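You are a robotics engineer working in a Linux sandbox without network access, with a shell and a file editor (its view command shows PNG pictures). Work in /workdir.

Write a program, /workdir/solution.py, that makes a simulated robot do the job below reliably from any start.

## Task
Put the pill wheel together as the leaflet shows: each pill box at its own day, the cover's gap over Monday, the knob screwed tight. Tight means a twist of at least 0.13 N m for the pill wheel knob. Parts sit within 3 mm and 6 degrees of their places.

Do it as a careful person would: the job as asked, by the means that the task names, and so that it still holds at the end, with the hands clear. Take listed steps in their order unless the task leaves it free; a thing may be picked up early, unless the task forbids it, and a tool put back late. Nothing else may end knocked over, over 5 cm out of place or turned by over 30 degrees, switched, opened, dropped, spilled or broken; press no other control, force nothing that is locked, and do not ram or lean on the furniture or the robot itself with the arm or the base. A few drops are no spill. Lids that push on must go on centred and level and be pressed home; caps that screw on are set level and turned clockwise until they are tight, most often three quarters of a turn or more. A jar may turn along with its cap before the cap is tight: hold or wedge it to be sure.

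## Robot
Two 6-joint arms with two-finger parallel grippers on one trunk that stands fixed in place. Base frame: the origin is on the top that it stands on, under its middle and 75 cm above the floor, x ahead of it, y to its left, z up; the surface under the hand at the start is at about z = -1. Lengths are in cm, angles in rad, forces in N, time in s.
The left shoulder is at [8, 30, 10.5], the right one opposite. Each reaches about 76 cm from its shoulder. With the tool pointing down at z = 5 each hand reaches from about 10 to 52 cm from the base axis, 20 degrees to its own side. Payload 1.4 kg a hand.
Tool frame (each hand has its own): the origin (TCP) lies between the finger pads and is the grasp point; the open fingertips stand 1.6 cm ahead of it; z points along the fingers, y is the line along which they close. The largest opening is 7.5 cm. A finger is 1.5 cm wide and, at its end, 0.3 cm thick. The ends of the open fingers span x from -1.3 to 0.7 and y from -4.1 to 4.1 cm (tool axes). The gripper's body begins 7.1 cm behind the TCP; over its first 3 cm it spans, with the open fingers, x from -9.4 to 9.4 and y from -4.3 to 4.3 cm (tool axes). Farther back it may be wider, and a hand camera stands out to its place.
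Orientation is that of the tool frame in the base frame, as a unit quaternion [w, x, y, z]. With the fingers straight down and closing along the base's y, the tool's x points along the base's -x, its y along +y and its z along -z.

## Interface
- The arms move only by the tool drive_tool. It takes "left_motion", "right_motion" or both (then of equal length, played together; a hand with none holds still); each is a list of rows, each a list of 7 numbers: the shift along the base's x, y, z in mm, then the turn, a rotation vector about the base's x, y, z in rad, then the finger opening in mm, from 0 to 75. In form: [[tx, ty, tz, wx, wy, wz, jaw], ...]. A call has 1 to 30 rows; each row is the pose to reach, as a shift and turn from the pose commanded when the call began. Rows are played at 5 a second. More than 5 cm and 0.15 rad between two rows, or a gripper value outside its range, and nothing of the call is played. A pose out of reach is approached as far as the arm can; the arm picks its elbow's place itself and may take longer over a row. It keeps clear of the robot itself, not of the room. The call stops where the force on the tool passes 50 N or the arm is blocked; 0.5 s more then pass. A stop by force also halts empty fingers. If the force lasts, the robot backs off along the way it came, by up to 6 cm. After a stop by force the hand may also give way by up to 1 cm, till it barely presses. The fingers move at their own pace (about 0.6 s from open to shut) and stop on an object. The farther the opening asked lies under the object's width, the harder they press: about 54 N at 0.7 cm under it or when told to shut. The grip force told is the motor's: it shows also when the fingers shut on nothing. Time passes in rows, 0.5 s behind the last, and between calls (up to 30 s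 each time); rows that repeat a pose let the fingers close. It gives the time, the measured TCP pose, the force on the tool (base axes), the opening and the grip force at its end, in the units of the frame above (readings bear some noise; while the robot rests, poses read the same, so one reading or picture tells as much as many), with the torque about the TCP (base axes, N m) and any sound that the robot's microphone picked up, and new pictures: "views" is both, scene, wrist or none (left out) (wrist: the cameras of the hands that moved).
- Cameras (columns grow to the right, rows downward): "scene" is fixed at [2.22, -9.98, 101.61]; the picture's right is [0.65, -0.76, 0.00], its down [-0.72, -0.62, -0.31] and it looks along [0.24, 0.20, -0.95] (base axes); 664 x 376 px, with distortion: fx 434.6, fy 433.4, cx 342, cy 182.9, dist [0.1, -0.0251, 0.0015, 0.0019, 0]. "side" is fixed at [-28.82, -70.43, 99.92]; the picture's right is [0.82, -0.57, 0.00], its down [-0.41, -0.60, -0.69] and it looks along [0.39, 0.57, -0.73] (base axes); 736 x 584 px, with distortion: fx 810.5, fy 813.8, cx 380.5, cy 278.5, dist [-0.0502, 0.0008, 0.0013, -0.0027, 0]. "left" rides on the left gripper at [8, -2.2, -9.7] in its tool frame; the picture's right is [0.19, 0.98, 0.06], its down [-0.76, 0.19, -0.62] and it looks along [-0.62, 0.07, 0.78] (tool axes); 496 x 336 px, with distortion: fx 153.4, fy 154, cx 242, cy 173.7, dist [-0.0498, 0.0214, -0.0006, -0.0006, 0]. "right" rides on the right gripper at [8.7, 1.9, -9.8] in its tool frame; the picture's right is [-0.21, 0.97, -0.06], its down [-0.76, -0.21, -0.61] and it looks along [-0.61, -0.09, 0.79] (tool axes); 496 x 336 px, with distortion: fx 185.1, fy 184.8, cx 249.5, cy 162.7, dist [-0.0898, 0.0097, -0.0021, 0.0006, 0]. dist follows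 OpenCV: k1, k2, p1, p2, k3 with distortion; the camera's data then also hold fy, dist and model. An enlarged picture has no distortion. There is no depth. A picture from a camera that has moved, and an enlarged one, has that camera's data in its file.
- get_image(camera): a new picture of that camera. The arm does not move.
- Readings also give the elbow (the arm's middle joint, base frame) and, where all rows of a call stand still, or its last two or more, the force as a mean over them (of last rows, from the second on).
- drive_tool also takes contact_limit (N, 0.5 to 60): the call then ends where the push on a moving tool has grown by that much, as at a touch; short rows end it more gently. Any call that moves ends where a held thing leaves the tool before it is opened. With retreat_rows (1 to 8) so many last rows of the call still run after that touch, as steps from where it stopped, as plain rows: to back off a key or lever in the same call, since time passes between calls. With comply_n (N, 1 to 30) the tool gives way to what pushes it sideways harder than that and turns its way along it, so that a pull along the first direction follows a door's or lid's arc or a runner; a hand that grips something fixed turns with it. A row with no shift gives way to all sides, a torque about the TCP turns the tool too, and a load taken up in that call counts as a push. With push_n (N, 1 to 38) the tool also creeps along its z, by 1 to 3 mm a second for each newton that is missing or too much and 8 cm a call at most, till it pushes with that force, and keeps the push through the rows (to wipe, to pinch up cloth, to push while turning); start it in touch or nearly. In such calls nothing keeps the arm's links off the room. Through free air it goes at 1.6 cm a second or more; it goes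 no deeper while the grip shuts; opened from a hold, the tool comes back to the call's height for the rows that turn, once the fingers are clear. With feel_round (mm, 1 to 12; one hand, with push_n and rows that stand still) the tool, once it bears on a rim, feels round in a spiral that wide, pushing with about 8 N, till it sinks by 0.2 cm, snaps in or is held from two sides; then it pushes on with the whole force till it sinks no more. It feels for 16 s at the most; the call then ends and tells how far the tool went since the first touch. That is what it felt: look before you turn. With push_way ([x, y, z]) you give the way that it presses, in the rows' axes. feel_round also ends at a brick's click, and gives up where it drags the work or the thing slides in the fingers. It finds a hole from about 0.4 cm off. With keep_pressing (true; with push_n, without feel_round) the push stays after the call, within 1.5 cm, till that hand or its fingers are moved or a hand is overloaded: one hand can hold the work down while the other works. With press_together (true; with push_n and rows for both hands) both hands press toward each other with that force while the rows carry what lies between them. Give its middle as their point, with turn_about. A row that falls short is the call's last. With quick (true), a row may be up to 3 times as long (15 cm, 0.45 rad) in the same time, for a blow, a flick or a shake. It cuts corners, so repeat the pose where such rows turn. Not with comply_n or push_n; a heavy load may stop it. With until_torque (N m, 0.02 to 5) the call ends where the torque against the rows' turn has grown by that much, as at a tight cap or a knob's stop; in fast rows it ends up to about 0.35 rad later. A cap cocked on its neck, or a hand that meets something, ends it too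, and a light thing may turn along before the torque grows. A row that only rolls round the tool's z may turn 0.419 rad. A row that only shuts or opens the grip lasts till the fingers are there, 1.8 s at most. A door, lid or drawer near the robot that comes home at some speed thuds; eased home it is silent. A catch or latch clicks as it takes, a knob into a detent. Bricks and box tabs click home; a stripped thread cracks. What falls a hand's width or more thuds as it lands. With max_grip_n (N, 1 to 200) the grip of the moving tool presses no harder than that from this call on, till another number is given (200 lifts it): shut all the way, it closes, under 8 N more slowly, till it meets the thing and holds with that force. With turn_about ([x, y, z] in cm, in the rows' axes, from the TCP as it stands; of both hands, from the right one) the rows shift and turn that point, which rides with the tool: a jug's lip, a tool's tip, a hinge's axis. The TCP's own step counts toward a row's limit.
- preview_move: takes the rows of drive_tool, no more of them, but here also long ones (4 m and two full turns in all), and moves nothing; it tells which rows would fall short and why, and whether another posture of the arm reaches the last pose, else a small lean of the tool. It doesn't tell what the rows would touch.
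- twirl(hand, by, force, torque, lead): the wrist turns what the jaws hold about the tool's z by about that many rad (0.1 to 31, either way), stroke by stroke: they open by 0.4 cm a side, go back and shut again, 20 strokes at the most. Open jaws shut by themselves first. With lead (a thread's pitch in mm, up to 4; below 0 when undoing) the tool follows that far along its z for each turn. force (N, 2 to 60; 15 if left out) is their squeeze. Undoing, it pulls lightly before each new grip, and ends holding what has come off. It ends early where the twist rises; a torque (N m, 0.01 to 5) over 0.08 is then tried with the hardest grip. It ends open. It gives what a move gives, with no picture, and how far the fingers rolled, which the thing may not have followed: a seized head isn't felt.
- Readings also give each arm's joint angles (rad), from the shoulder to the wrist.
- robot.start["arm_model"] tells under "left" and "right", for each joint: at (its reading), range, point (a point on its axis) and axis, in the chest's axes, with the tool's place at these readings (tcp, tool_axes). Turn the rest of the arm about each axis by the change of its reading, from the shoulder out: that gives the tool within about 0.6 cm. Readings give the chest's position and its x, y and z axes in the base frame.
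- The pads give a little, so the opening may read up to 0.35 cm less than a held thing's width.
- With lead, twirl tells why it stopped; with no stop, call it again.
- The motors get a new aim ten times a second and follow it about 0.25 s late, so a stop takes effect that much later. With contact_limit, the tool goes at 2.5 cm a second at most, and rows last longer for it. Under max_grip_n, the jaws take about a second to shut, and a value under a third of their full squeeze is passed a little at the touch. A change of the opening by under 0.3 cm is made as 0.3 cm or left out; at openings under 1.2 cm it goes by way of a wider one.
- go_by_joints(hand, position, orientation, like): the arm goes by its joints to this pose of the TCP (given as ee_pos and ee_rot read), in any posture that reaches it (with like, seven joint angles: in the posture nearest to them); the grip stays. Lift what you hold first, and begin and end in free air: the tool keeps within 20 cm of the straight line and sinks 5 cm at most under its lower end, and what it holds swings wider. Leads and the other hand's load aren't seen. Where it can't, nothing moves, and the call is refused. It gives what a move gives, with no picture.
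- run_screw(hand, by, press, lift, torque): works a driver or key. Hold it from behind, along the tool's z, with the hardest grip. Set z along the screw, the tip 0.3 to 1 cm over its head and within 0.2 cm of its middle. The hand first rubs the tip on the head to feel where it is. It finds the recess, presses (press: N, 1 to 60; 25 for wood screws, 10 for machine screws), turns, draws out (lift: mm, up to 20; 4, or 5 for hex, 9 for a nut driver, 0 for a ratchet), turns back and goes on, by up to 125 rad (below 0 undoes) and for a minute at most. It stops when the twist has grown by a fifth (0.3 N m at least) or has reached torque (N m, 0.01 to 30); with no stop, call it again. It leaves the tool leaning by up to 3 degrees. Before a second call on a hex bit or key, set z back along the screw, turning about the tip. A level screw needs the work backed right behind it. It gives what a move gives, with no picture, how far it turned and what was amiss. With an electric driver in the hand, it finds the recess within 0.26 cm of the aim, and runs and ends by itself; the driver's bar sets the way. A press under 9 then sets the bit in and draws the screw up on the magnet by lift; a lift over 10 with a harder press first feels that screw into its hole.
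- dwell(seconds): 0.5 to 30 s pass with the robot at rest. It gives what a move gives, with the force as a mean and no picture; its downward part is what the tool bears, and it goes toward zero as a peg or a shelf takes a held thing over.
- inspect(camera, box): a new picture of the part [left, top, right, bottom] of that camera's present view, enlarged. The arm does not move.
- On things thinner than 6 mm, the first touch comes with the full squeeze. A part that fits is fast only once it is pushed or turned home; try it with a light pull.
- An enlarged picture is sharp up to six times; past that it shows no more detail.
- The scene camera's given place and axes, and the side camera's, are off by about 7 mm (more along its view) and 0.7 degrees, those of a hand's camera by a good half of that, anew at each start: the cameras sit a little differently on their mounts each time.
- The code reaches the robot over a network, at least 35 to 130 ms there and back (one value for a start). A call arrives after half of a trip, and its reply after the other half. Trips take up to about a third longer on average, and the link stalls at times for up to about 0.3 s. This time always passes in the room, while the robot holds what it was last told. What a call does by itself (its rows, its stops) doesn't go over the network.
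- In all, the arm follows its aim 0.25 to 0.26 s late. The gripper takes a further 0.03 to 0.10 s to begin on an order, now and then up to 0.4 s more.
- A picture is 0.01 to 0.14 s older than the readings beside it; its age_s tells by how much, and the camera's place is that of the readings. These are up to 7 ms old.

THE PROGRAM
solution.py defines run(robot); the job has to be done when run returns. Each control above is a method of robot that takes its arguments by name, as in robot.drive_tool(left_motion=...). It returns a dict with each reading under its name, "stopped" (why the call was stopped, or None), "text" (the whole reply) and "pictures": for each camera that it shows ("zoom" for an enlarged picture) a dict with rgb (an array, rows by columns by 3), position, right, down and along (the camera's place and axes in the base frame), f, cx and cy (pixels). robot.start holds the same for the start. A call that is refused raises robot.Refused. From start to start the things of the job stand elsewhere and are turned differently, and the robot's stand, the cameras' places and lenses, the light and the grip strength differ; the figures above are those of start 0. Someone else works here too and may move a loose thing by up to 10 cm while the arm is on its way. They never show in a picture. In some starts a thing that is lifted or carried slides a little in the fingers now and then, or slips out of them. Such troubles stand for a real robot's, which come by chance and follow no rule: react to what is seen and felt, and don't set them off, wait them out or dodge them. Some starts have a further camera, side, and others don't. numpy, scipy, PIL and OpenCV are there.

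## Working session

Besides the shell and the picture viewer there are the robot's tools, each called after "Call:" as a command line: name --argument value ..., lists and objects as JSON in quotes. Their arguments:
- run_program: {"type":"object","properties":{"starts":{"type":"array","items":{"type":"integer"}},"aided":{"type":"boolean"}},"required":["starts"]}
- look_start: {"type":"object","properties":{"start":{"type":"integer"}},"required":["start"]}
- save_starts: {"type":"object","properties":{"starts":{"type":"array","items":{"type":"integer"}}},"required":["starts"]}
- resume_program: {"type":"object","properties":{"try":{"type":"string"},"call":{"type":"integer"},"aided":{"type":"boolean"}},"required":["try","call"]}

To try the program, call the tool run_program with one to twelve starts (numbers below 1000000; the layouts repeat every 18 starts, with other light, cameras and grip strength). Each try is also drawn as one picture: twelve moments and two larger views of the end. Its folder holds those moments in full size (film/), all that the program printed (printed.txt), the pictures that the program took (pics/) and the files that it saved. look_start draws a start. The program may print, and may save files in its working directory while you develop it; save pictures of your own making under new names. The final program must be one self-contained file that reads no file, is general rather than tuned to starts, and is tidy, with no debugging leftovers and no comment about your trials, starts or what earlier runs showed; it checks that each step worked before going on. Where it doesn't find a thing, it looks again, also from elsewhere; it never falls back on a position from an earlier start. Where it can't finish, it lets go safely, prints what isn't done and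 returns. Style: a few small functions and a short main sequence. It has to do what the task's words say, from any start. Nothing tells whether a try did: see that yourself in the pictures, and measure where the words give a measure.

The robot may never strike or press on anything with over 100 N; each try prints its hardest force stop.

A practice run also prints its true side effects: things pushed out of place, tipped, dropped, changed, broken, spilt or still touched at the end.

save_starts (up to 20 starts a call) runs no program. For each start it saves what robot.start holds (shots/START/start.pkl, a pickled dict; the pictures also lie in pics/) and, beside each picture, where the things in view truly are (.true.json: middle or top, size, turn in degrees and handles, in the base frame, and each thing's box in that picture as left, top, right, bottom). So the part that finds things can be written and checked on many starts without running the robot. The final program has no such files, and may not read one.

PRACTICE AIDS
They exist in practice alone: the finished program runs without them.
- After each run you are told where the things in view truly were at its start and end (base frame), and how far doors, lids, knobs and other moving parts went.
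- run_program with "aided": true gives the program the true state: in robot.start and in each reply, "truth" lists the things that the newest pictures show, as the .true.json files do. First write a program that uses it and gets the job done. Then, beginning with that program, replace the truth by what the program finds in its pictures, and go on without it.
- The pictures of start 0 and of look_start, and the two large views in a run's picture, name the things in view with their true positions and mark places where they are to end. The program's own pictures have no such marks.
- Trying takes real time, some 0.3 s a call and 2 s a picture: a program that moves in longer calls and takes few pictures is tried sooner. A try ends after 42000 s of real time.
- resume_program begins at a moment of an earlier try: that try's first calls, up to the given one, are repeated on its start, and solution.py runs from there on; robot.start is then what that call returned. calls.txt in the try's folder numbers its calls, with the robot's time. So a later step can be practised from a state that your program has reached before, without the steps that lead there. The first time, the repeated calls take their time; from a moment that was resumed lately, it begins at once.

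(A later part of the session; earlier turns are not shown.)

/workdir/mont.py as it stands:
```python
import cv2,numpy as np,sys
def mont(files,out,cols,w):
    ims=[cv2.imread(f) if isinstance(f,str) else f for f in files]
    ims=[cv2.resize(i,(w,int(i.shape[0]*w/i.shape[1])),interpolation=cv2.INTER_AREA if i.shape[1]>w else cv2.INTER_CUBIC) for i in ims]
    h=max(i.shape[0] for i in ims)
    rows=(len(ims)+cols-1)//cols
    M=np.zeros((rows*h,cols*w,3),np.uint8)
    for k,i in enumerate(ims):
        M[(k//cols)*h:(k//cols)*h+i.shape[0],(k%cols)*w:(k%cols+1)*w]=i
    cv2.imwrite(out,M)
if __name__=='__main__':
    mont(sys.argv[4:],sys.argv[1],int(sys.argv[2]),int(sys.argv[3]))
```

View /workdir/v/a.jpg

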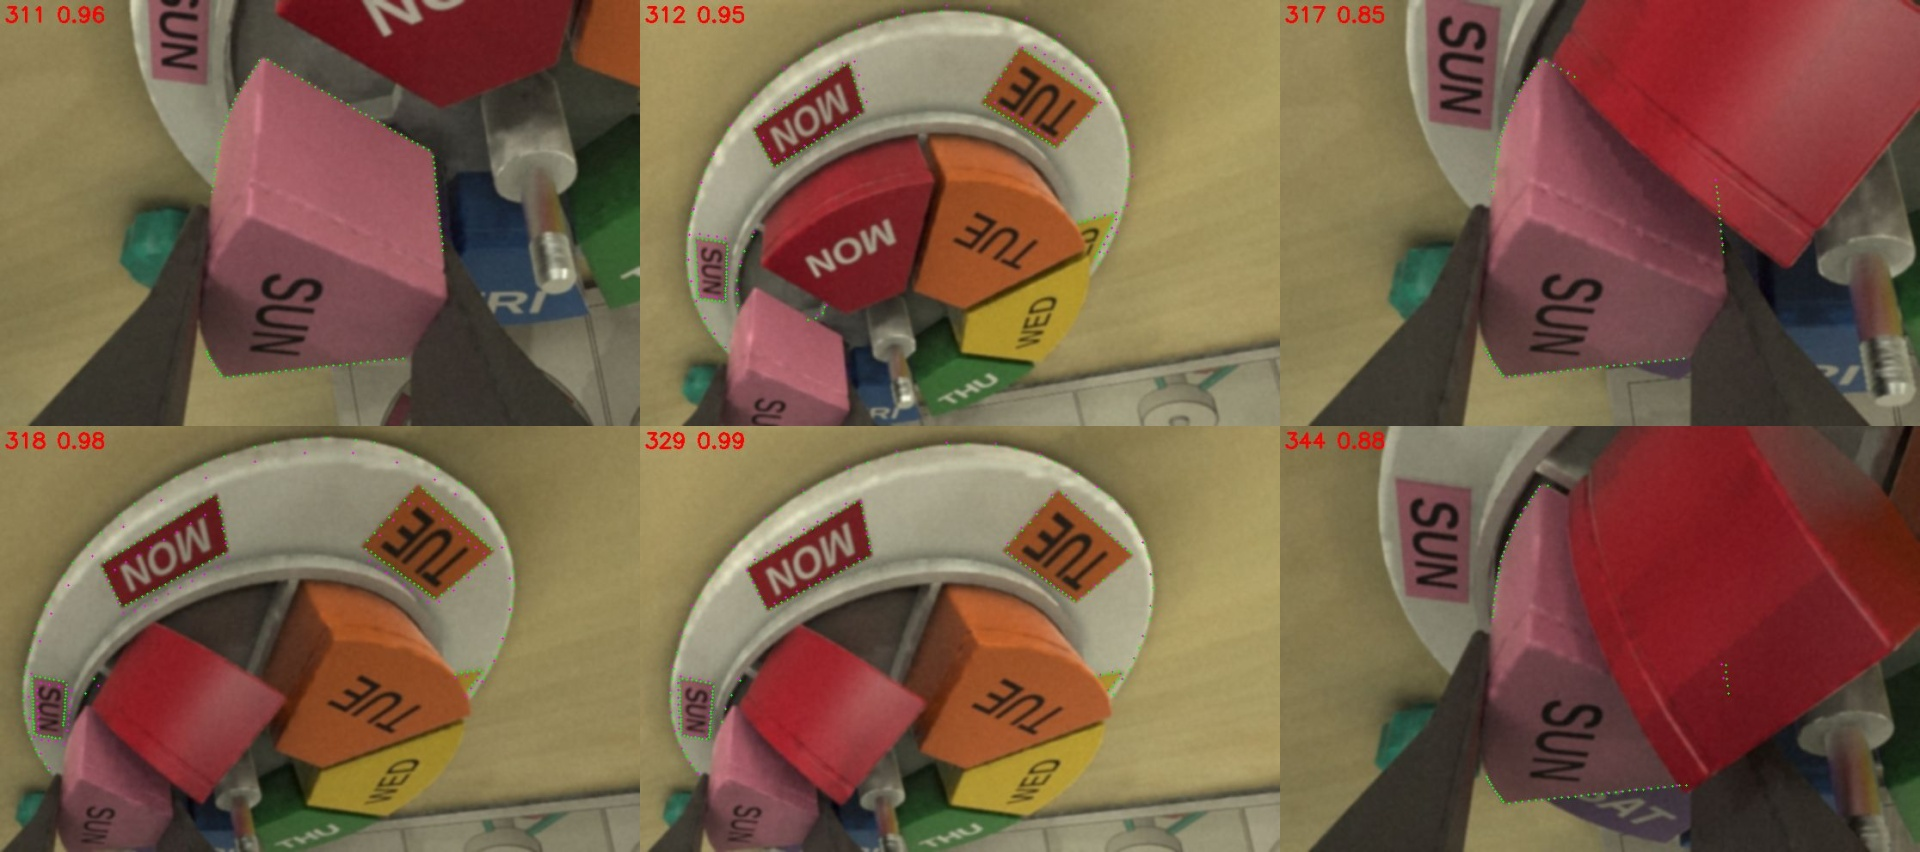

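```bash
cd /workdir && sed -n '/^\[69 /,/^\[106 /p' runs/027_start42/log.txt | cut -c1-200; awk '$1>=69 && $1<=106' runs/027_start42/joints.txt | cut -c1-200; grep "calib\|PLAN" runs/027_start42/log.txt | cut -c1-160
```

```text
[69 128s]   see l Mon 0.93 d (-0.7 -0.4 0.2 -1.7 0.5 0.4) seat (0.7 0.9 -1.3 -1.8 -0.9 0.5)
[69 128s] SEATED Monday box (0.7 0.9 -1.3 -1.8 -0.9 0.5)
[69 128s] PLAN Tuesday box left from (25.2 52.2 0.0) lean (20) w (4.0) to (30.5 22.2 2.0) True
[71 133s]   see l Tue 0.94 d (-4.0 0.9 -2.1 0.7 0.2 -0.0) z (-0.21)
[73 135s]   see l Tue 0.96 d (-0.3 0.1 -0.3 0.4 0.4 0.2) z (-0.24)
[78 143s]   see l Tue 1.00 d (1.7 -0.6 1.4 -0.0 -0.1 -0.3) z (1.24)
[78 143s]   picked gap 3.94 grip 16.2 hold (-0.4 0.1 -0.8 0.0 0.1 0.3)
[80 148s]   see l Tue 0.99 d (-0.0 -0.0 0.1 -0.1 0.1 -0.1) seat (-2.3 0.9 45.4 0.6 0.1 -0.1)
[81 148s]   wheel 0.96 d (-1.4 2.4 -0.5 0.2 0.4 0.1) load (-1.3 3.0 45.8 1.0 0.2 -0.3)
[83 150s]   see l Tue 1.00 d (-0.1 0.0 -0.0 0.0 0.1 0.0) seat (1.4 2.0 12.9 0.8 0.1 -0.3)
[84 150s]   wheel 0.95 d (-0.6 -2.3 0.4 -0.1 0.0 -0.2) load (-0.7 1.0 12.5 0.8 0.1 -0.1)
[90 157s]   wheel 0.94 d (0.5 1.1 0.0 -0.1 -0.1 0.3) load (0.9 1.9 12.0 1.1 -0.3 0.1)
[94 162s]   wheel 0.98 d (-0.1 -0.2 -0.8 -0.1 0.0 0.1) load (-1.4 -9.2 8.2 -3.0 0.0 -0.5)
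[94 162s] LOWER Tue (-1.4) (-1.4 -9.2 8.2 -3.0 0.0 -0.5) aim (0.0 0.0) cam (2 -5 15) L (35)
[98 166s]   see l Tue 1.00 d (0.1 -0.1 -0.0 -0.1 -0.2 0.1) seat (-1.6 -1.1 11.8 0.0 0.0 0.4)
[99 166s]   wheel 0.94 d (0.7 1.1 1.9 0.2 -0.2 -0.1) load (-0.5 -0.8 10.1 0.1 -0.3 0.4)
[102 169s]   wheel 0.96 d (-0.6 -0.5 -0.6 -0.1 0.1 -0.1) load (-0.9 0.4 9.5 0.3 -0.2 0.4)
[106 174s]   wheel 0.98 d (-0.2 -0.9 -1.2 -0.2 0.1 0.1) load (-3.6 -7.9 8.1 -2.6 0.4 -0.1)
70 l 18 moved (-797.8 -386.4 545.7 -318.3 301.1 -2380.9) lead (1.1 12.7 15.5 -14.7 15.4 -7.1) F (-0.4 -0.5 2.9) (-0.04 0.02 0.05)
72 l 6 moved (-2.0 18.0 72.5 -96.5 16.1 -18.9) lead (-0.0 12.8 17.4 -14.7 25.8 -3.4) F (0.3 -0.4 2.8) (-0.07 0.02 -0.02)
74 l 7 moved (6.9 52.0 58.1 -98.1 15.3 12.1) lead (7.7 9.9 14.5 -16.6 23.3 13.1) F (-1.5 1.1 2.7) (-0.09 0.04 -0.08)
75 l 3 moved (4.1 -1.5 -9.2 1.7 7.0 8.7) lead (3.9 -14.2 -12.6 -4.0 18.1 6.2) F (-1.9 0.9 -3.2) (-0.06 -0.03 -0.09)
76 l 4 moved (-2.0 -0.1 -1.7 0.1 0.3 -1.4) lead (5.8 -14.1 -10.9 -4.1 17.7 7.6) F (0.8 1.0 -0.9) (-0.03 -0.01 -0.03)
77 l 6 moved (-2.1 -25.3 -38.6 73.5 -1.6 1.2) lead (0.9 -18.9 -14.3 7.9 0.8 -1.7) F (-0.4 -0.1 -3.7) (0.05 0.00 0.01)
79 l 18 moved (955.2 452.8 -738.4 729.2 -239.0 1661.3) lead (-4.0 16.9 -16.0 20.0 14.4 -3.6) F (-6.7 2.2 -2.5) (-0.08 -0.04 0.04)
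82 l 9 moved (7.0 23.3 101.6 -122.5 -2.6 5.0) lead (1.4 22.8 10.0 -3.5 2.0 9.5) F (0.4 0.1 2.5) (-0.02 0.07 -0.09)
85 l 3 moved (-2.1 -0.5 -0.1 -12.0 -8.1 -1.2) lead (-0.1 0.4 0.5 -2.3 -11.7 0.9) F (0.3 0.2 -1.6) (0.08 -0.03 -0.01)
86 l 3 moved (-1.7 -0.4 -0.7 1.6 3.2 0.3) lead (-0.6 0.2 1.1 20.4 16.6 -0.5) F (1.3 -1.3 0.4) (-0.06 -0.04 0.07)
87 l 3 moved (-0.2 0.3 0.3 4.6 -1.4 -0.0) lead (-2.0 -0.4 0.2 18.9 -15.2 -0.3) F (0.9 -0.3 -1.1) (0.01 -0.09 -0.01)
88 l 3 moved (-1.2 0.2 0.5 6.6 1.6 -0.5) lead (-1.0 -0.4 -0.1 13.9 -0.9 0.2) F (-0.7 0.6 -0.5) (0.01 -0.06 0.02)
89 l 3 moved (-0.1 -0.1 -0.1 -3.6 -5.4 0.4) lead (-2.1 -0.1 0.5 -7.2 -13.6 -0.7) F (-0.1 0.5 0.5) (0.09 0.03 -0.04)
91 l 3 moved (0.3 -0.5 -0.6 -0.5 12.5 0.1) lead (-2.5 0.3 1.0 4.7 11.4 -0.4) F (0.5 -1.3 0.5) (-0.08 0.05 0.04)
92 l 3 moved (-0.4 0.7 0.4 -0.0 -5.3 0.2) lead (-1.8 -0.8 -0.0 4.2 -13.7 -0.4) F (1.0 -0.8 -1.0) (0.09 -0.01 -0.01)
93 l 10 moved (0.1 36.3 1.9 28.0 20.6 0.1) lead (-2.3 35.3 -1.5 -47.7 -20.8 -0.4) F (-3.8 1.6 4.2) (-0.05 -0.17 0.08)
95 l 4 moved (0.3 -0.8 -19.6 23.1 4.2 -0.8) lead (-2.5 -21.2 -11.9 17.5 -4.2 0.6) F (-0.1 -1.1 -2.9) (0.03 -0.09 0.01)
96 l 6 moved (2.9 -18.0 16.2 -36.8 -26.6 3.6) lead (3.3 -22.1 12.1 -8.9 -10.6 9.2) F (5.8 -3.2 -1.0) (0.06 0.05 -0.02)
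97 l 3 moved (-8.2 -4.0 -3.8 -2.7 4.6 -0.2) lead (-3.1 -19.9 -14.3 -6.8 12.7 0.7) F (-0.1 -0.5 -2.3) (-0.03 0.07 0.10)
100 l 3 moved (1.0 0.4 1.4 -6.1 -4.5 0.2) lead (-2.5 -2.2 -1.5 -5.7 -12.1 -0.3) F (1.8 -0.4 0.2) (0.06 0.01 -0.02)
101 l 3 moved (0.3 0.3 0.1 0.4 2.9 -0.6) lead (-1.7 -2.1 -0.2 4.1 12.7 0.4) F (1.1 -1.7 -0.2) (-0.04 0.01 0.04)
103 l 3 moved (-0.2 -0.1 0.0 -0.1 -6.2 0.4) lead (-1.2 -1.8 -0.1 4.6 -9.9 -0.6) F (1.7 -0.3 -0.1) (0.04 -0.04 0.00)
104 l 3 moved (0.4 -0.4 -0.1 -0.1 3.3 -0.2) lead (-1.8 -1.4 -0.1 4.6 12.2 0.0) F (1.5 -1.9 -1.5) (-0.06 0.02 0.05)
105 l 9 moved (-0.3 24.9 0.3 20.8 25.3 0.1) lead (-1.1 36.2 -0.5 -39.1 -25.3 -0.2) F (-3.5 1.8 4.7) (-0.05 -0.18 0.07)
[34 74s] calib resid max (3.4) at 65 of 89 rms (0.61)
[34 74s] calib ['(-9 -8 9 22 -12 -16)', '(-0 -7 19 20 -12 -56)'] table (0.01) dia (18.11) wheel (34.0 25.6) (9.2)
[44 74s] PLAN Monday box left from (44.3 43.1 0.0) lean (0) w (4.0) to (34.7 20.9 1.8) True
[69 128s] PLAN Tuesday box left from (25.2 52.2 0.0) lean (20) w (4.0) to (30.5 22.2 2.0) True
[204 292s] PLAN Tuesday box left from (38.2 42.1 -0.0) lean (10) w (4.0) to (30.8 22.1 1.8) True
[229 324s] PLAN Wednesday box right from (34.5 -8.7 0.0) lean (0) w (4.0) to (34.0 -10.0 0.0) False
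[248 361s] PLAN Wednesday box left from (34.0 -10.3 -0.3) lean (10) w (4.0) to (29.1 25.8 1.9) True
[388 549s] PLAN Wednesday box left from (29.7 -7.3 0.2) lean (0) w (4.0) to (29.2 25.9 1.8) True
[441 611s] PLAN Thursday box left from (35.5 68.9 0.0) lean (10) w (4.0) to (36.0 56.0 0.0) False
[458 641s] PLAN Thursday box left from (36.0 56.1 0.0) lean (0) w (4.0) to (31.0 29.5 1.9) True
[497 690s] PLAN Friday box left from (47.7 16.3 0.0) lean (0) w (4.0) to (35.1 30.2 1.9) True
[546 749s] PLAN Saturday box left from (34.3 2.1 0.0) lean (0) w (4.0) to (38.2 27.4 2.0) True
[577 788s] PLAN Sunday box left from (25.3 41.5 0.0) lean (20) w (4.0) to (37.8 23.4 1.9) True
[613 831s] PLAN cover left from (16.1 0.2 0.0) lean (0) w (3.8) to (34.0 25.7 5.1) True
[642 868s] PLAN knob left from (52.1 54.4 0.0) lean (20) w (3.1) to (33.8 25.6 8.7) True
[666 915s] PLAN knob left from (26.3 0.2 -0.0) lean (0) w (3.1) to (34.0 25.6 8.5) True
[693 948s] PLAN knob left from (33.8 25.7 6.8) lean (0) w (3.1) to (33.8 25.7 8.6) True
```

```bash
cd /workdir && cat dev/lp.py; cat dev/t_plan.py; cat dev/fake.py; cat dev/smoke.sh; cd runs/027_start42/fit && python3 /workdir/mont.py /workdir/v/a.jpg 3 640 090.jpg 094.jpg 281.jpg ../../027_start43/fit/273.jpg ../../027_start43/fit/503.jpg ../../027_start43/fit/639.jpg
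```

```text
from sol import *
import json,pickle
def load(f):
    j=json.load(open(f+'.json')); j['rgb']=cv2.imread(f+'.png')[...,::-1]; return j
def draw(view,frames,model,k=1.5):
    im=cv2.resize(view.rgb[...,::-1].clip(0,255).astype(np.uint8),None,fx=k,fy=k)
    for T in frames:
        for _,px,_,_ in visible_edges(view,T,*model(T)):
            for u in px: cv2.circle(im,tuple(int(round(x)) for x in (u+.5)*k-.5),1,(0,255,255),-1)
    return im
from sol import *
import pickle,json,glob,time,sys
class R: pass
def truth(st):
    th={}
    for f in glob.glob(f'/workdir/shots/{st}/pics/*.true.json'):
        for t in json.load(open(f))['things']: th[t['name']]=t
    return th
def setup(b,th):
    t=th['pill wheel base'];b.table=t['foot_top_z'][0];b.scale=t['size'][0]/19.6
    P=lambda t,d=0:yawed(np.radians(t['yaw']+d),(*t['centre'][:2],b.table))
    b.wheel=P(t,-90)
    for p in b.parts: p.pose=P(th[p.name.lower().replace('box','pill box') if p.kind=='box' else 'pill wheel '+p.name])
    b.cover.pose=b.cover.pose@pose((.38*b.scale,0,0))
    t=th['pill wheel leaflet'];b.leaflet=(P(t,90)@pose((-t['size'][1]/2,0,0)),t['size'][0])
if __name__=='__main__':
  for st in map(int,sys.argv[1:]) if sys.argv[1:] else range(18):
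    if st==3: continue
    r=R();r.start=pickle.load(open(f'../shots/{st}/start.pkl','rb'));b=Bench(r);setup(b,truth(st));o=f'{st}: ';t0=time.time()
    for p in b.parts:
        o+=' '+p.name[:2]+':'
        for i in range(4):
            try: arm,g,goal,fin=plan(b,p)
            except Setback: o+='FAIL';break
            rel=Relief(b,p)
            c=prices(arm,rel,p.pose[None],[g],1.4)[0,0];c2=prices(arm,rel,goal[None],[g],.5)[0,0]
            o+=f"{arm.name[0]}{np.degrees(np.pi-tilt_of(g.pose)):.0f}{'' if g.final else 'c'}"+(f'[{c:.0f},{c2:.0f}]' if c>3 or c2>8 else '')+('' if fin else '>')
            p.pose=goal
            if fin:break
        p.seated=True
    print(o,f'{time.time()-t0:.0f}s')
# smoke test of solution.py: python3 fake.py [start]  (kinematic stand-in, hand fits return the guess)
import sys,os,pickle,json,numpy as np,cv2,importlib.util
st=int(sys.argv[1]) if sys.argv[1:] else 34
os.makedirs('/tmp/fk',exist_ok=True); os.chdir('/tmp/fk')
sp=importlib.util.spec_from_file_location('S','/workdir/solution.py');S=importlib.util.module_from_spec(sp);sys.modules['S']=S;sp.loader.exec_module(S)
def load(f):
    j=json.load(open(f+'.json')); j['rgb']=cv2.imread(f+'.png')[...,::-1]; return j
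B=[];_bi=S.Bench.__init__
def bi(s,r): _bi(s,r);B.append(s)
S.Bench.__init__=bi
class R:
    class Refused(Exception): pass
    def __init__(s):
        s.start=pickle.load(open(f'/workdir/shots/{st}/start.pkl','rb'));s.o={k:v for k,v in s.start.items() if k not in('pictures','truth')};s.o['text']='';s.o['stopped']=None
        s.a={n:S.Arm(s,n) for n in('left','right')};s.c={n:a.tool for n,a in s.a.items()};s.n=0;s.turns=0
        s.whole=load(f'/workdir/runs/022_start{st}/pics/005_zoom')
    def drive_tool(s,views=None,max_grip_n=None,**k):
        s.n+=1
        for key,rows in k.items():
            n=key[:-7];a=s.a[n];r=np.array(rows);assert len(r)<=30
            d=np.diff(np.vstack([np.zeros(7),r]),axis=0);assert np.linalg.norm(d[:,:3],axis=1).max()<=50
            T=S.pose(turn=r[-1,3:6])@s.c[n];T[:3,3]=s.c[n][:3,3]+r[-1,:3]/10
            for row in r[::2].tolist()+[r[-1]]:
                G=S.pose(turn=row[3:6])@s.c[n];G[:3,3]=s.c[n][:3,3]+np.array(row[:3])/10;a.reading=a.solve(G[None],a.q,False)[0][0]
            s.c[n]=T;x,y,z,w=S.Rotation.from_matrix(a.tool[:3,:3]).as_quat()
            b=B[-1];nxt=next((p for p in b.parts if not p.seated),b.knob)
            gap=r[-1,6]/10 or W[0]
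            if nxt is b.knob and b.knob.seated and not r[-1,6]: s.turns+=1
            s.o.update({n+'_ee_pos':a.tool[:3,3],n+'_ee_rot':[w,x,y,z],n+'_joint angles':np.insert(a.q,2,0),n+'_finger_gap':gap,n+'_torque':[0,0,.5 if s.turns>30 else .07],'t':s.o['t']+len(r)/5+.5})
        return dict(s.o,stopped='test' if s.n in(70,131) else None)
    def inspect(s,camera,box):
        s.cam=camera
        if camera!='scene': return dict(s.o,pictures={'zoom':s.start['pictures'][camera]})
        p=dict(s.whole);k=min(6,664/(box[2]-box[0]));M=np.array([[k,0,-k*box[0]],[0,k,-k*box[1]]],float)
        p['rgb']=cv2.warpAffine(p['rgb'],M,(int(k*(box[2]-box[0])),int(k*(box[3]-box[1]))),flags=cv2.INTER_CUBIC);p['f']*=k;p['cx']=k*(p['cx']-box[0]);p['cy']=k*(p['cy']-box[1])
        return dict(s.o,pictures={'zoom':p})
r=R();W=[4];_f=S.fit;_p=S.plan
def fit(v,g,m,*a,**k):
    if r.cam=='scene': return _f(v,g,m,*a,**k)[0],.8
    m(g)
    if hasattr(S,'_S'): S._S['share']=.9
    return (g@S.pose((0,0,-.14)) if r.turns and len(a[-1])==5 else g),.9
def plan(*a,**k):
    o=_p(*a,**k);W[0]=o[1].width;return o
S.fit=fit;S.plan=plan
S.run(r)
cd /workdir; OMP_NUM_THREADS=1 OPENBLAS_NUM_THREADS=1 timeout 200 python3 dev/fake.py 2>&1 | tail -8;  grep -v "see [lrs]\|  wheel\|picked\|INSERTED\|SEATED" /tmp/fk/log.txt | cut -c1-160 | tail -${1:-5}
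```

View /workdir/v/a.jpg

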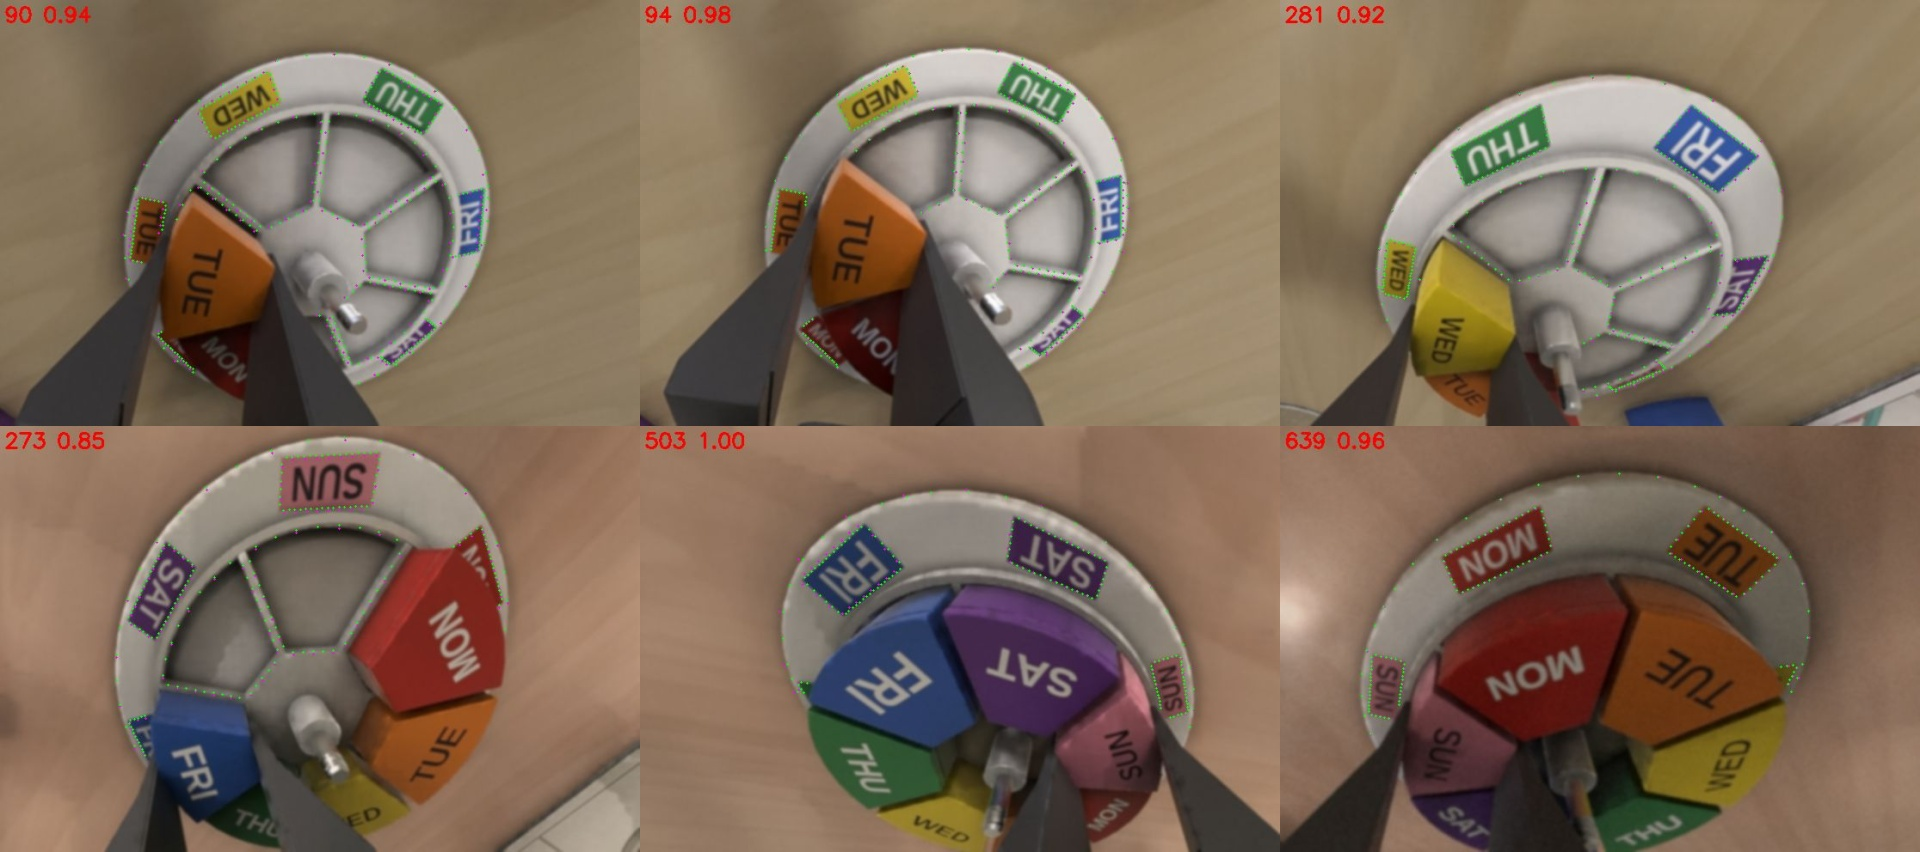

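```bash
cd /workdir && for s in 43 44 45 48 52 42 50; do echo == $s; grep -B3 "SETBACK see_part" runs/027_start$s/log.txt | cut -c1-150 | head -24; done
```

```text
== 43
[35 75s] calib ['(11 2 -2 -9 -10 -48)', '(-2 7 -2 26 39 -26)'] table (-0.41) dia (18.15) wheel (30.2 -0.6) (168.0)
[37 75s]   see s Mon 0.79 d (5.7 2.5 -5.1 -0.3 -0.1 149.2) z (-0.51)
[38 75s]   see s Tue 0.97 d (8.7 7.6 -9.0 0.2 -0.2 -155.4) z (-0.90)
[39 75s] SETBACK see_part the Wednesday box is not where it should be share 0.04
--
[82 152s]   see l Tue 0.93 d (-0.2 -1.0 0.1 -0.2 0.4 -0.3) z (-0.71)
[88 161s]   see l Tue 0.84 d (0.8 -0.6 0.6 0.4 -0.6 -0.3) z (0.45)
[88 161s]   picked gap 4.0 grip 16.6 hold (0.2 -0.3 -0.9 0.7 -0.3 0.0)
[91 168s] SETBACK see_part the Tuesday box is not where it should be share 0.22
--
[103 177s]   see s cov 0.96 d (1.9 -0.1 -1.4 -0.4 0.2 19.8) z (-0.14)
[104 177s]   see s kno 0.88 d (1.4 4.9 -8.0 0.2 -0.2 16.0) z (-0.80)
[104 177s] SURVEY wheel (30.2 -0.6) (168.2) dia (18.15) Tu(37.4 31.9 -155.8) We(47.4 -25.1 96.6) Th(20.0 28.5 175.9) Fr(44.4 -16.8 173.8) Sa(26.9 13.8
[110 205s] SETBACK see_part the Tuesday box is not where it should be share 0.18
== 44
[296 474s] LOWER Sat (6.0) (0.5 0.4 0.7 -1.1 -1.6 -1.7) aim (0.0 -0.0) cam (0 -10 10) L (26)
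[296 474s] INSERTED Saturday box 15
[299 478s]   wheel 0.88 d (0.0 -0.6 0.4 -0.1 -0.0 -0.0)
[300 478s] SETBACK see_part the Saturday box is not where it should be share 0.28
== 45
[223 363s]   see r Sat 1.00 d (0.8 -2.0 -0.5 -0.3 0.2 0.1) z (-0.18)
[228 371s]   see r Sat 0.89 d (0.5 0.6 1.1 0.7 -0.2 -0.1) z (1.12)
[228 371s]   picked gap 3.86 grip 19.0 hold (0.4 0.1 -0.1 0.0 -0.6 0.1)
[230 375s] SETBACK see_part the Saturday box is not where it should be share 0.50
[235 382s]   wheel 0.92 d (1.9 2.6 0.6 0.0 -0.4 -1.6)
[237 382s]   see s Sun 1.00 d (0.4 -1.6 -7.9 -0.3 -0.4 88.9) z (-0.79)
[238 382s] SETBACK see_part the cover is not where it should be share 0.26
[239 382s]   see s kno 0.89 d (3.0 -2.4 -7.5 -0.2 -0.6 18.4) z (-0.75)
[243 405s] SETBACK see_part the cover is not where it should be share 0.16
--
[449 676s] LOWER Sun (0.8) (-0.3 -0.8 6.0 -0.0 -1.2 -0.2) aim (-0.8 -2.0) cam (-2 -9 12) L (44)
[450 678s] SETBACK insert the Sunday box does not go into its seat share 0.99
[454 683s]   wheel 0.95 d (2.0 -1.3 0.6 0.0 -0.4 -1.6)
[456 683s] SETBACK see_part the cover is not where it should be share 0.26
[457 683s]   see s kno 0.76 d (2.7 -2.3 -6.3 -0.1 -0.7 18.7) z (-0.63)
[461 704s] SETBACK see_part the cover is not where it should be share 0.24
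== 48
[38 77s]   see s Tue 0.96 d (7.3 1.6 -9.1 -0.8 -0.3 83.2) z (-0.91)
[39 77s]   see s Wed 0.99 d (7.2 5.5 -11.0 -0.6 -0.4 81.6) z (-1.10)
[40 77s]   see s Thu 0.83 d (4.6 -1.4 -6.4 0.1 -0.3 148.6) z (-0.64)
[41 77s] SETBACK see_part the Friday box is not where it should be share 0.15
[42 77s]   see s Sat 0.94 d (1.0 4.4 -12.7 0.5 -0.1 17.0) z (-1.27)
[43 77s] SETBACK see_part the Sunday box is not where it should be share 0.27
[44 77s]   see s cov 0.98 d (1.3 0.1 -2.7 -0.6 -0.2 61.8) z (-0.27)
[45 77s]   see s kno 0.93 d (4.0 2.2 -8.3 0.2 -0.6 16.3) z (-0.83)
[49 104s]   see s Fri 0.92 d (5.5 -2.2 -4.4 -0.5 0.0 111.1) z (-0.44)
[50 104s] SETBACK see_part the Sunday box is not where it should be share 0.25
[54 119s] SETBACK see_part the Sunday box is not where it should be share 0.51
[56 119s] SETBACK see_part the Sunday box is not where it should be share 0.00
[58 119s] SETBACK see_part the Sunday box is not where it should be share 0.00
--
[319 549s] LOWER Sun (4.3) (-0.2 0.2 2.6 1.1 0.2 -0.8) aim (0.0 -0.0) cam (1 11 9) L (27)
[319 549s] INSERTED Sunday box 14
[322 554s]   wheel 0.85 d (-0.0 0.2 1.0 0.0 -0.0 0.1)
[323 554s] SETBACK see_part the Sunday box is not where it should be share 0.45
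== 52
[39 79s]   see s Tue 0.83 d (9.9 2.7 -11.6 0.2 -0.0 -169.9) z (-1.16)
[40 79s]   see s Wed 1.00 d (9.5 1.1 -13.0 -0.4 0.1 69.5) z (-1.30)
[41 79s]   see s Thu 0.93 d (3.2 0.3 -8.6 0.5 -1.2 -148.1) z (-0.86)
[42 79s] SETBACK see_part the Friday box is not where it should be share 0.48
[43 79s]   see s Sat 0.98 d (-1.3 1.3 -10.7 -0.3 0.0 17.4) z (-1.07)
[44 79s]   see s Sun 1.00 d (7.8 -4.9 -7.9 -0.2 -0.1 -88.1) z (-0.79)
[45 79s]   see s kno 0.93 d (5.2 -3.6 -6.2 0.0 0.1 -12.1) z (-0.62)
[49 100s] SETBACK see_part the Friday box is not where it should be share 0.52
--
[63 140s]   see l Mon 0.92 d (-0.0 0.4 0.2 0.1 -0.1 -0.2) z (-0.70)
[68 148s]   see l Mon 0.82 d (0.1 -0.4 0.9 -1.1 0.0 -0.2) z (0.40)
[68 148s]   picked gap 4.29 grip 17.6 hold (-0.7 -0.0 -1.9 0.0 -0.8 0.4)
[70 153s] SETBACK see_part the Monday box is not where it should be share 0.25
--
[77 162s]   see s Tue 0.85 d (9.8 2.7 -11.4 0.2 -0.0 -169.9) z (-1.14)
[78 162s]   see s Wed 1.00 d (9.4 1.1 -12.8 -0.5 0.1 69.5) z (-1.28)
[79 162s]   see s Thu 0.92 d (3.3 0.3 -8.8 0.5 -1.0 -148.0) z (-0.88)
[80 162s] SETBACK see_part the Friday box is not where it should be share 0.46
[81 162s]   see s Sat 0.99 d (-1.2 1.3 -11.2 -0.3 0.1 17.3) z (-1.12)
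[82 162s]   see s Sun 1.00 d (7.8 -4.9 -8.0 -0.2 -0.0 -88.1) z (-0.80)
[83 162s]   see s kno 0.97 d (5.3 -3.6 -6.5 0.0 0.1 -12.0) z (-0.65)
[87 181s] SETBACK see_part the Friday box is not where it should be share 0.53
[91 194s]   see s Fri 0.85 d (-1.1 0.3 -8.9 -0.0 -0.9 17.2) z (-0.89)
[94 194s]   see r cov 0.98 d (3.6 -1.7 -4.7 -1.4 1.1 14.9) z (-0.47)
== 42
[648 878s]   see l kno 0.78 d (0.2 0.2 0.2 0.2 -0.2 -0.1) z (0.09)
[653 886s]   see l kno 0.76 d (-2.2 -1.3 2.3 -0.6 -1.9 -1.8) z (1.95)
[653 886s]   picked gap 2.85 grip 15.7 hold (1.0 -0.4 -5.0 1.5 -1.7 1.3)
[655 891s] SETBACK see_part the knob is not where it should be share 0.51
== 50
[212 322s]   wheel 0.94 d (1.3 1.0 -0.7 -0.0 0.1 0.2) load (-8.4 0.5 41.8 -0.0 0.7 -0.3)
[225 344s]   wheel 0.93 d (-2.5 0.0 -1.8 0.1 0.5 -0.1) load (-16.4 -11.0 23.4 -2.5 -3.1 -0.1)
[225 344s] LOWER Thu (-16.0) (-16.4 -11.0 23.4 -2.5 -3.1 -0.1) aim (0.0 0.0) cam (-1 -9 15) L (37)
[228 349s] SETBACK see_part the Thursday box is not where it should be share 0.34
--
[450 670s]   see r Thu 0.95 d (-0.4 -0.2 -0.3 0.0 0.1 0.2) z (-0.39)
[457 680s]   see r Thu 0.91 d (-0.5 -0.2 0.7 0.1 0.2 0.1) z (0.83)
[457 680s]   picked gap 4.26 grip 19.4 hold (-0.9 0.5 -0.5 -0.1 -0.2 -0.2)
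[459 686s] SETBACK see_part the Thursday box is not where it should be share 0.22
--
[603 896s]   see s cov 0.98 d (0.4 -0.9 -3.8 -0.4 -0.2 42.2) z (-0.38)
[604 896s]   see s kno 0.76 d (3.9 4.6 -12.5 -0.2 0.0 20.4) z (-1.25)
[604 896s] SURVEY wheel (38.9 -10.0) (4.6) dia (19.39) Sa(31.0 19.0 -165.5) Su(42.9 6.2 -25.6) co(29.2 -42.8 42.2) kn(23.4 31.4 20.4)
[610 922s] SETBACK see_part the Saturday box is not where it should be share 0.00
--
[620 930s]   see s kno 0.74 d (4.0 8.5 -12.3 -0.1 0.0 20.2) z (-1.23)
[620 930s] SURVEY wheel (38.9 -10.0) (4.6) dia (19.39) Sa(28.1 8.1 -126.8) Su(42.9 6.2 -25.6) co(29.2 -42.8 42.2) kn(23.4 31.4 20.2)
[620 930s] PLAN Saturday box right from (28.1 8.1 -0.4) lean (10) w (4.3) to (43.7 -8.5 1.5) True
[623 945s] SETBACK see_part the Saturday box is not where it should be share 0.00
--
[636 954s]   see s kno 0.74 d (4.0 8.6 -12.5 -0.1 0.0 20.3) z (-1.25)
[636 954s] SURVEY wheel (38.9 -10.0) (4.6) dia (19.39) Sa(28.1 8.1 -126.8) Su(42.9 6.2 -25.6) co(29.2 -42.8 42.1) kn(23.4 31.4 20.3)
[636 954s] PLAN Saturday box right from (28.1 8.1 -0.4) lean (0) w (4.3) to (43.7 -8.5 1.5) True
[640 970s] SETBACK see_part the Saturday box is not where it should be share 0.00
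```

```bash
cd /workdir/runs && python3 /workdir/mont.py /workdir/v/a.jpg 4 480 027_start43/fit/{039,091,110}.jpg 027_start44/fit/300.jpg 027_start45/fit/{230,238}.jpg 027_start48/fit/{041,043,323}.jpg 027_start52/fit/{042,070}.jpg 027_start42/fit/655.jpg 027_start50/fit/{225,228,459}.jpg 027_start45/fit/449.jpg
```

```text
(no output)
```

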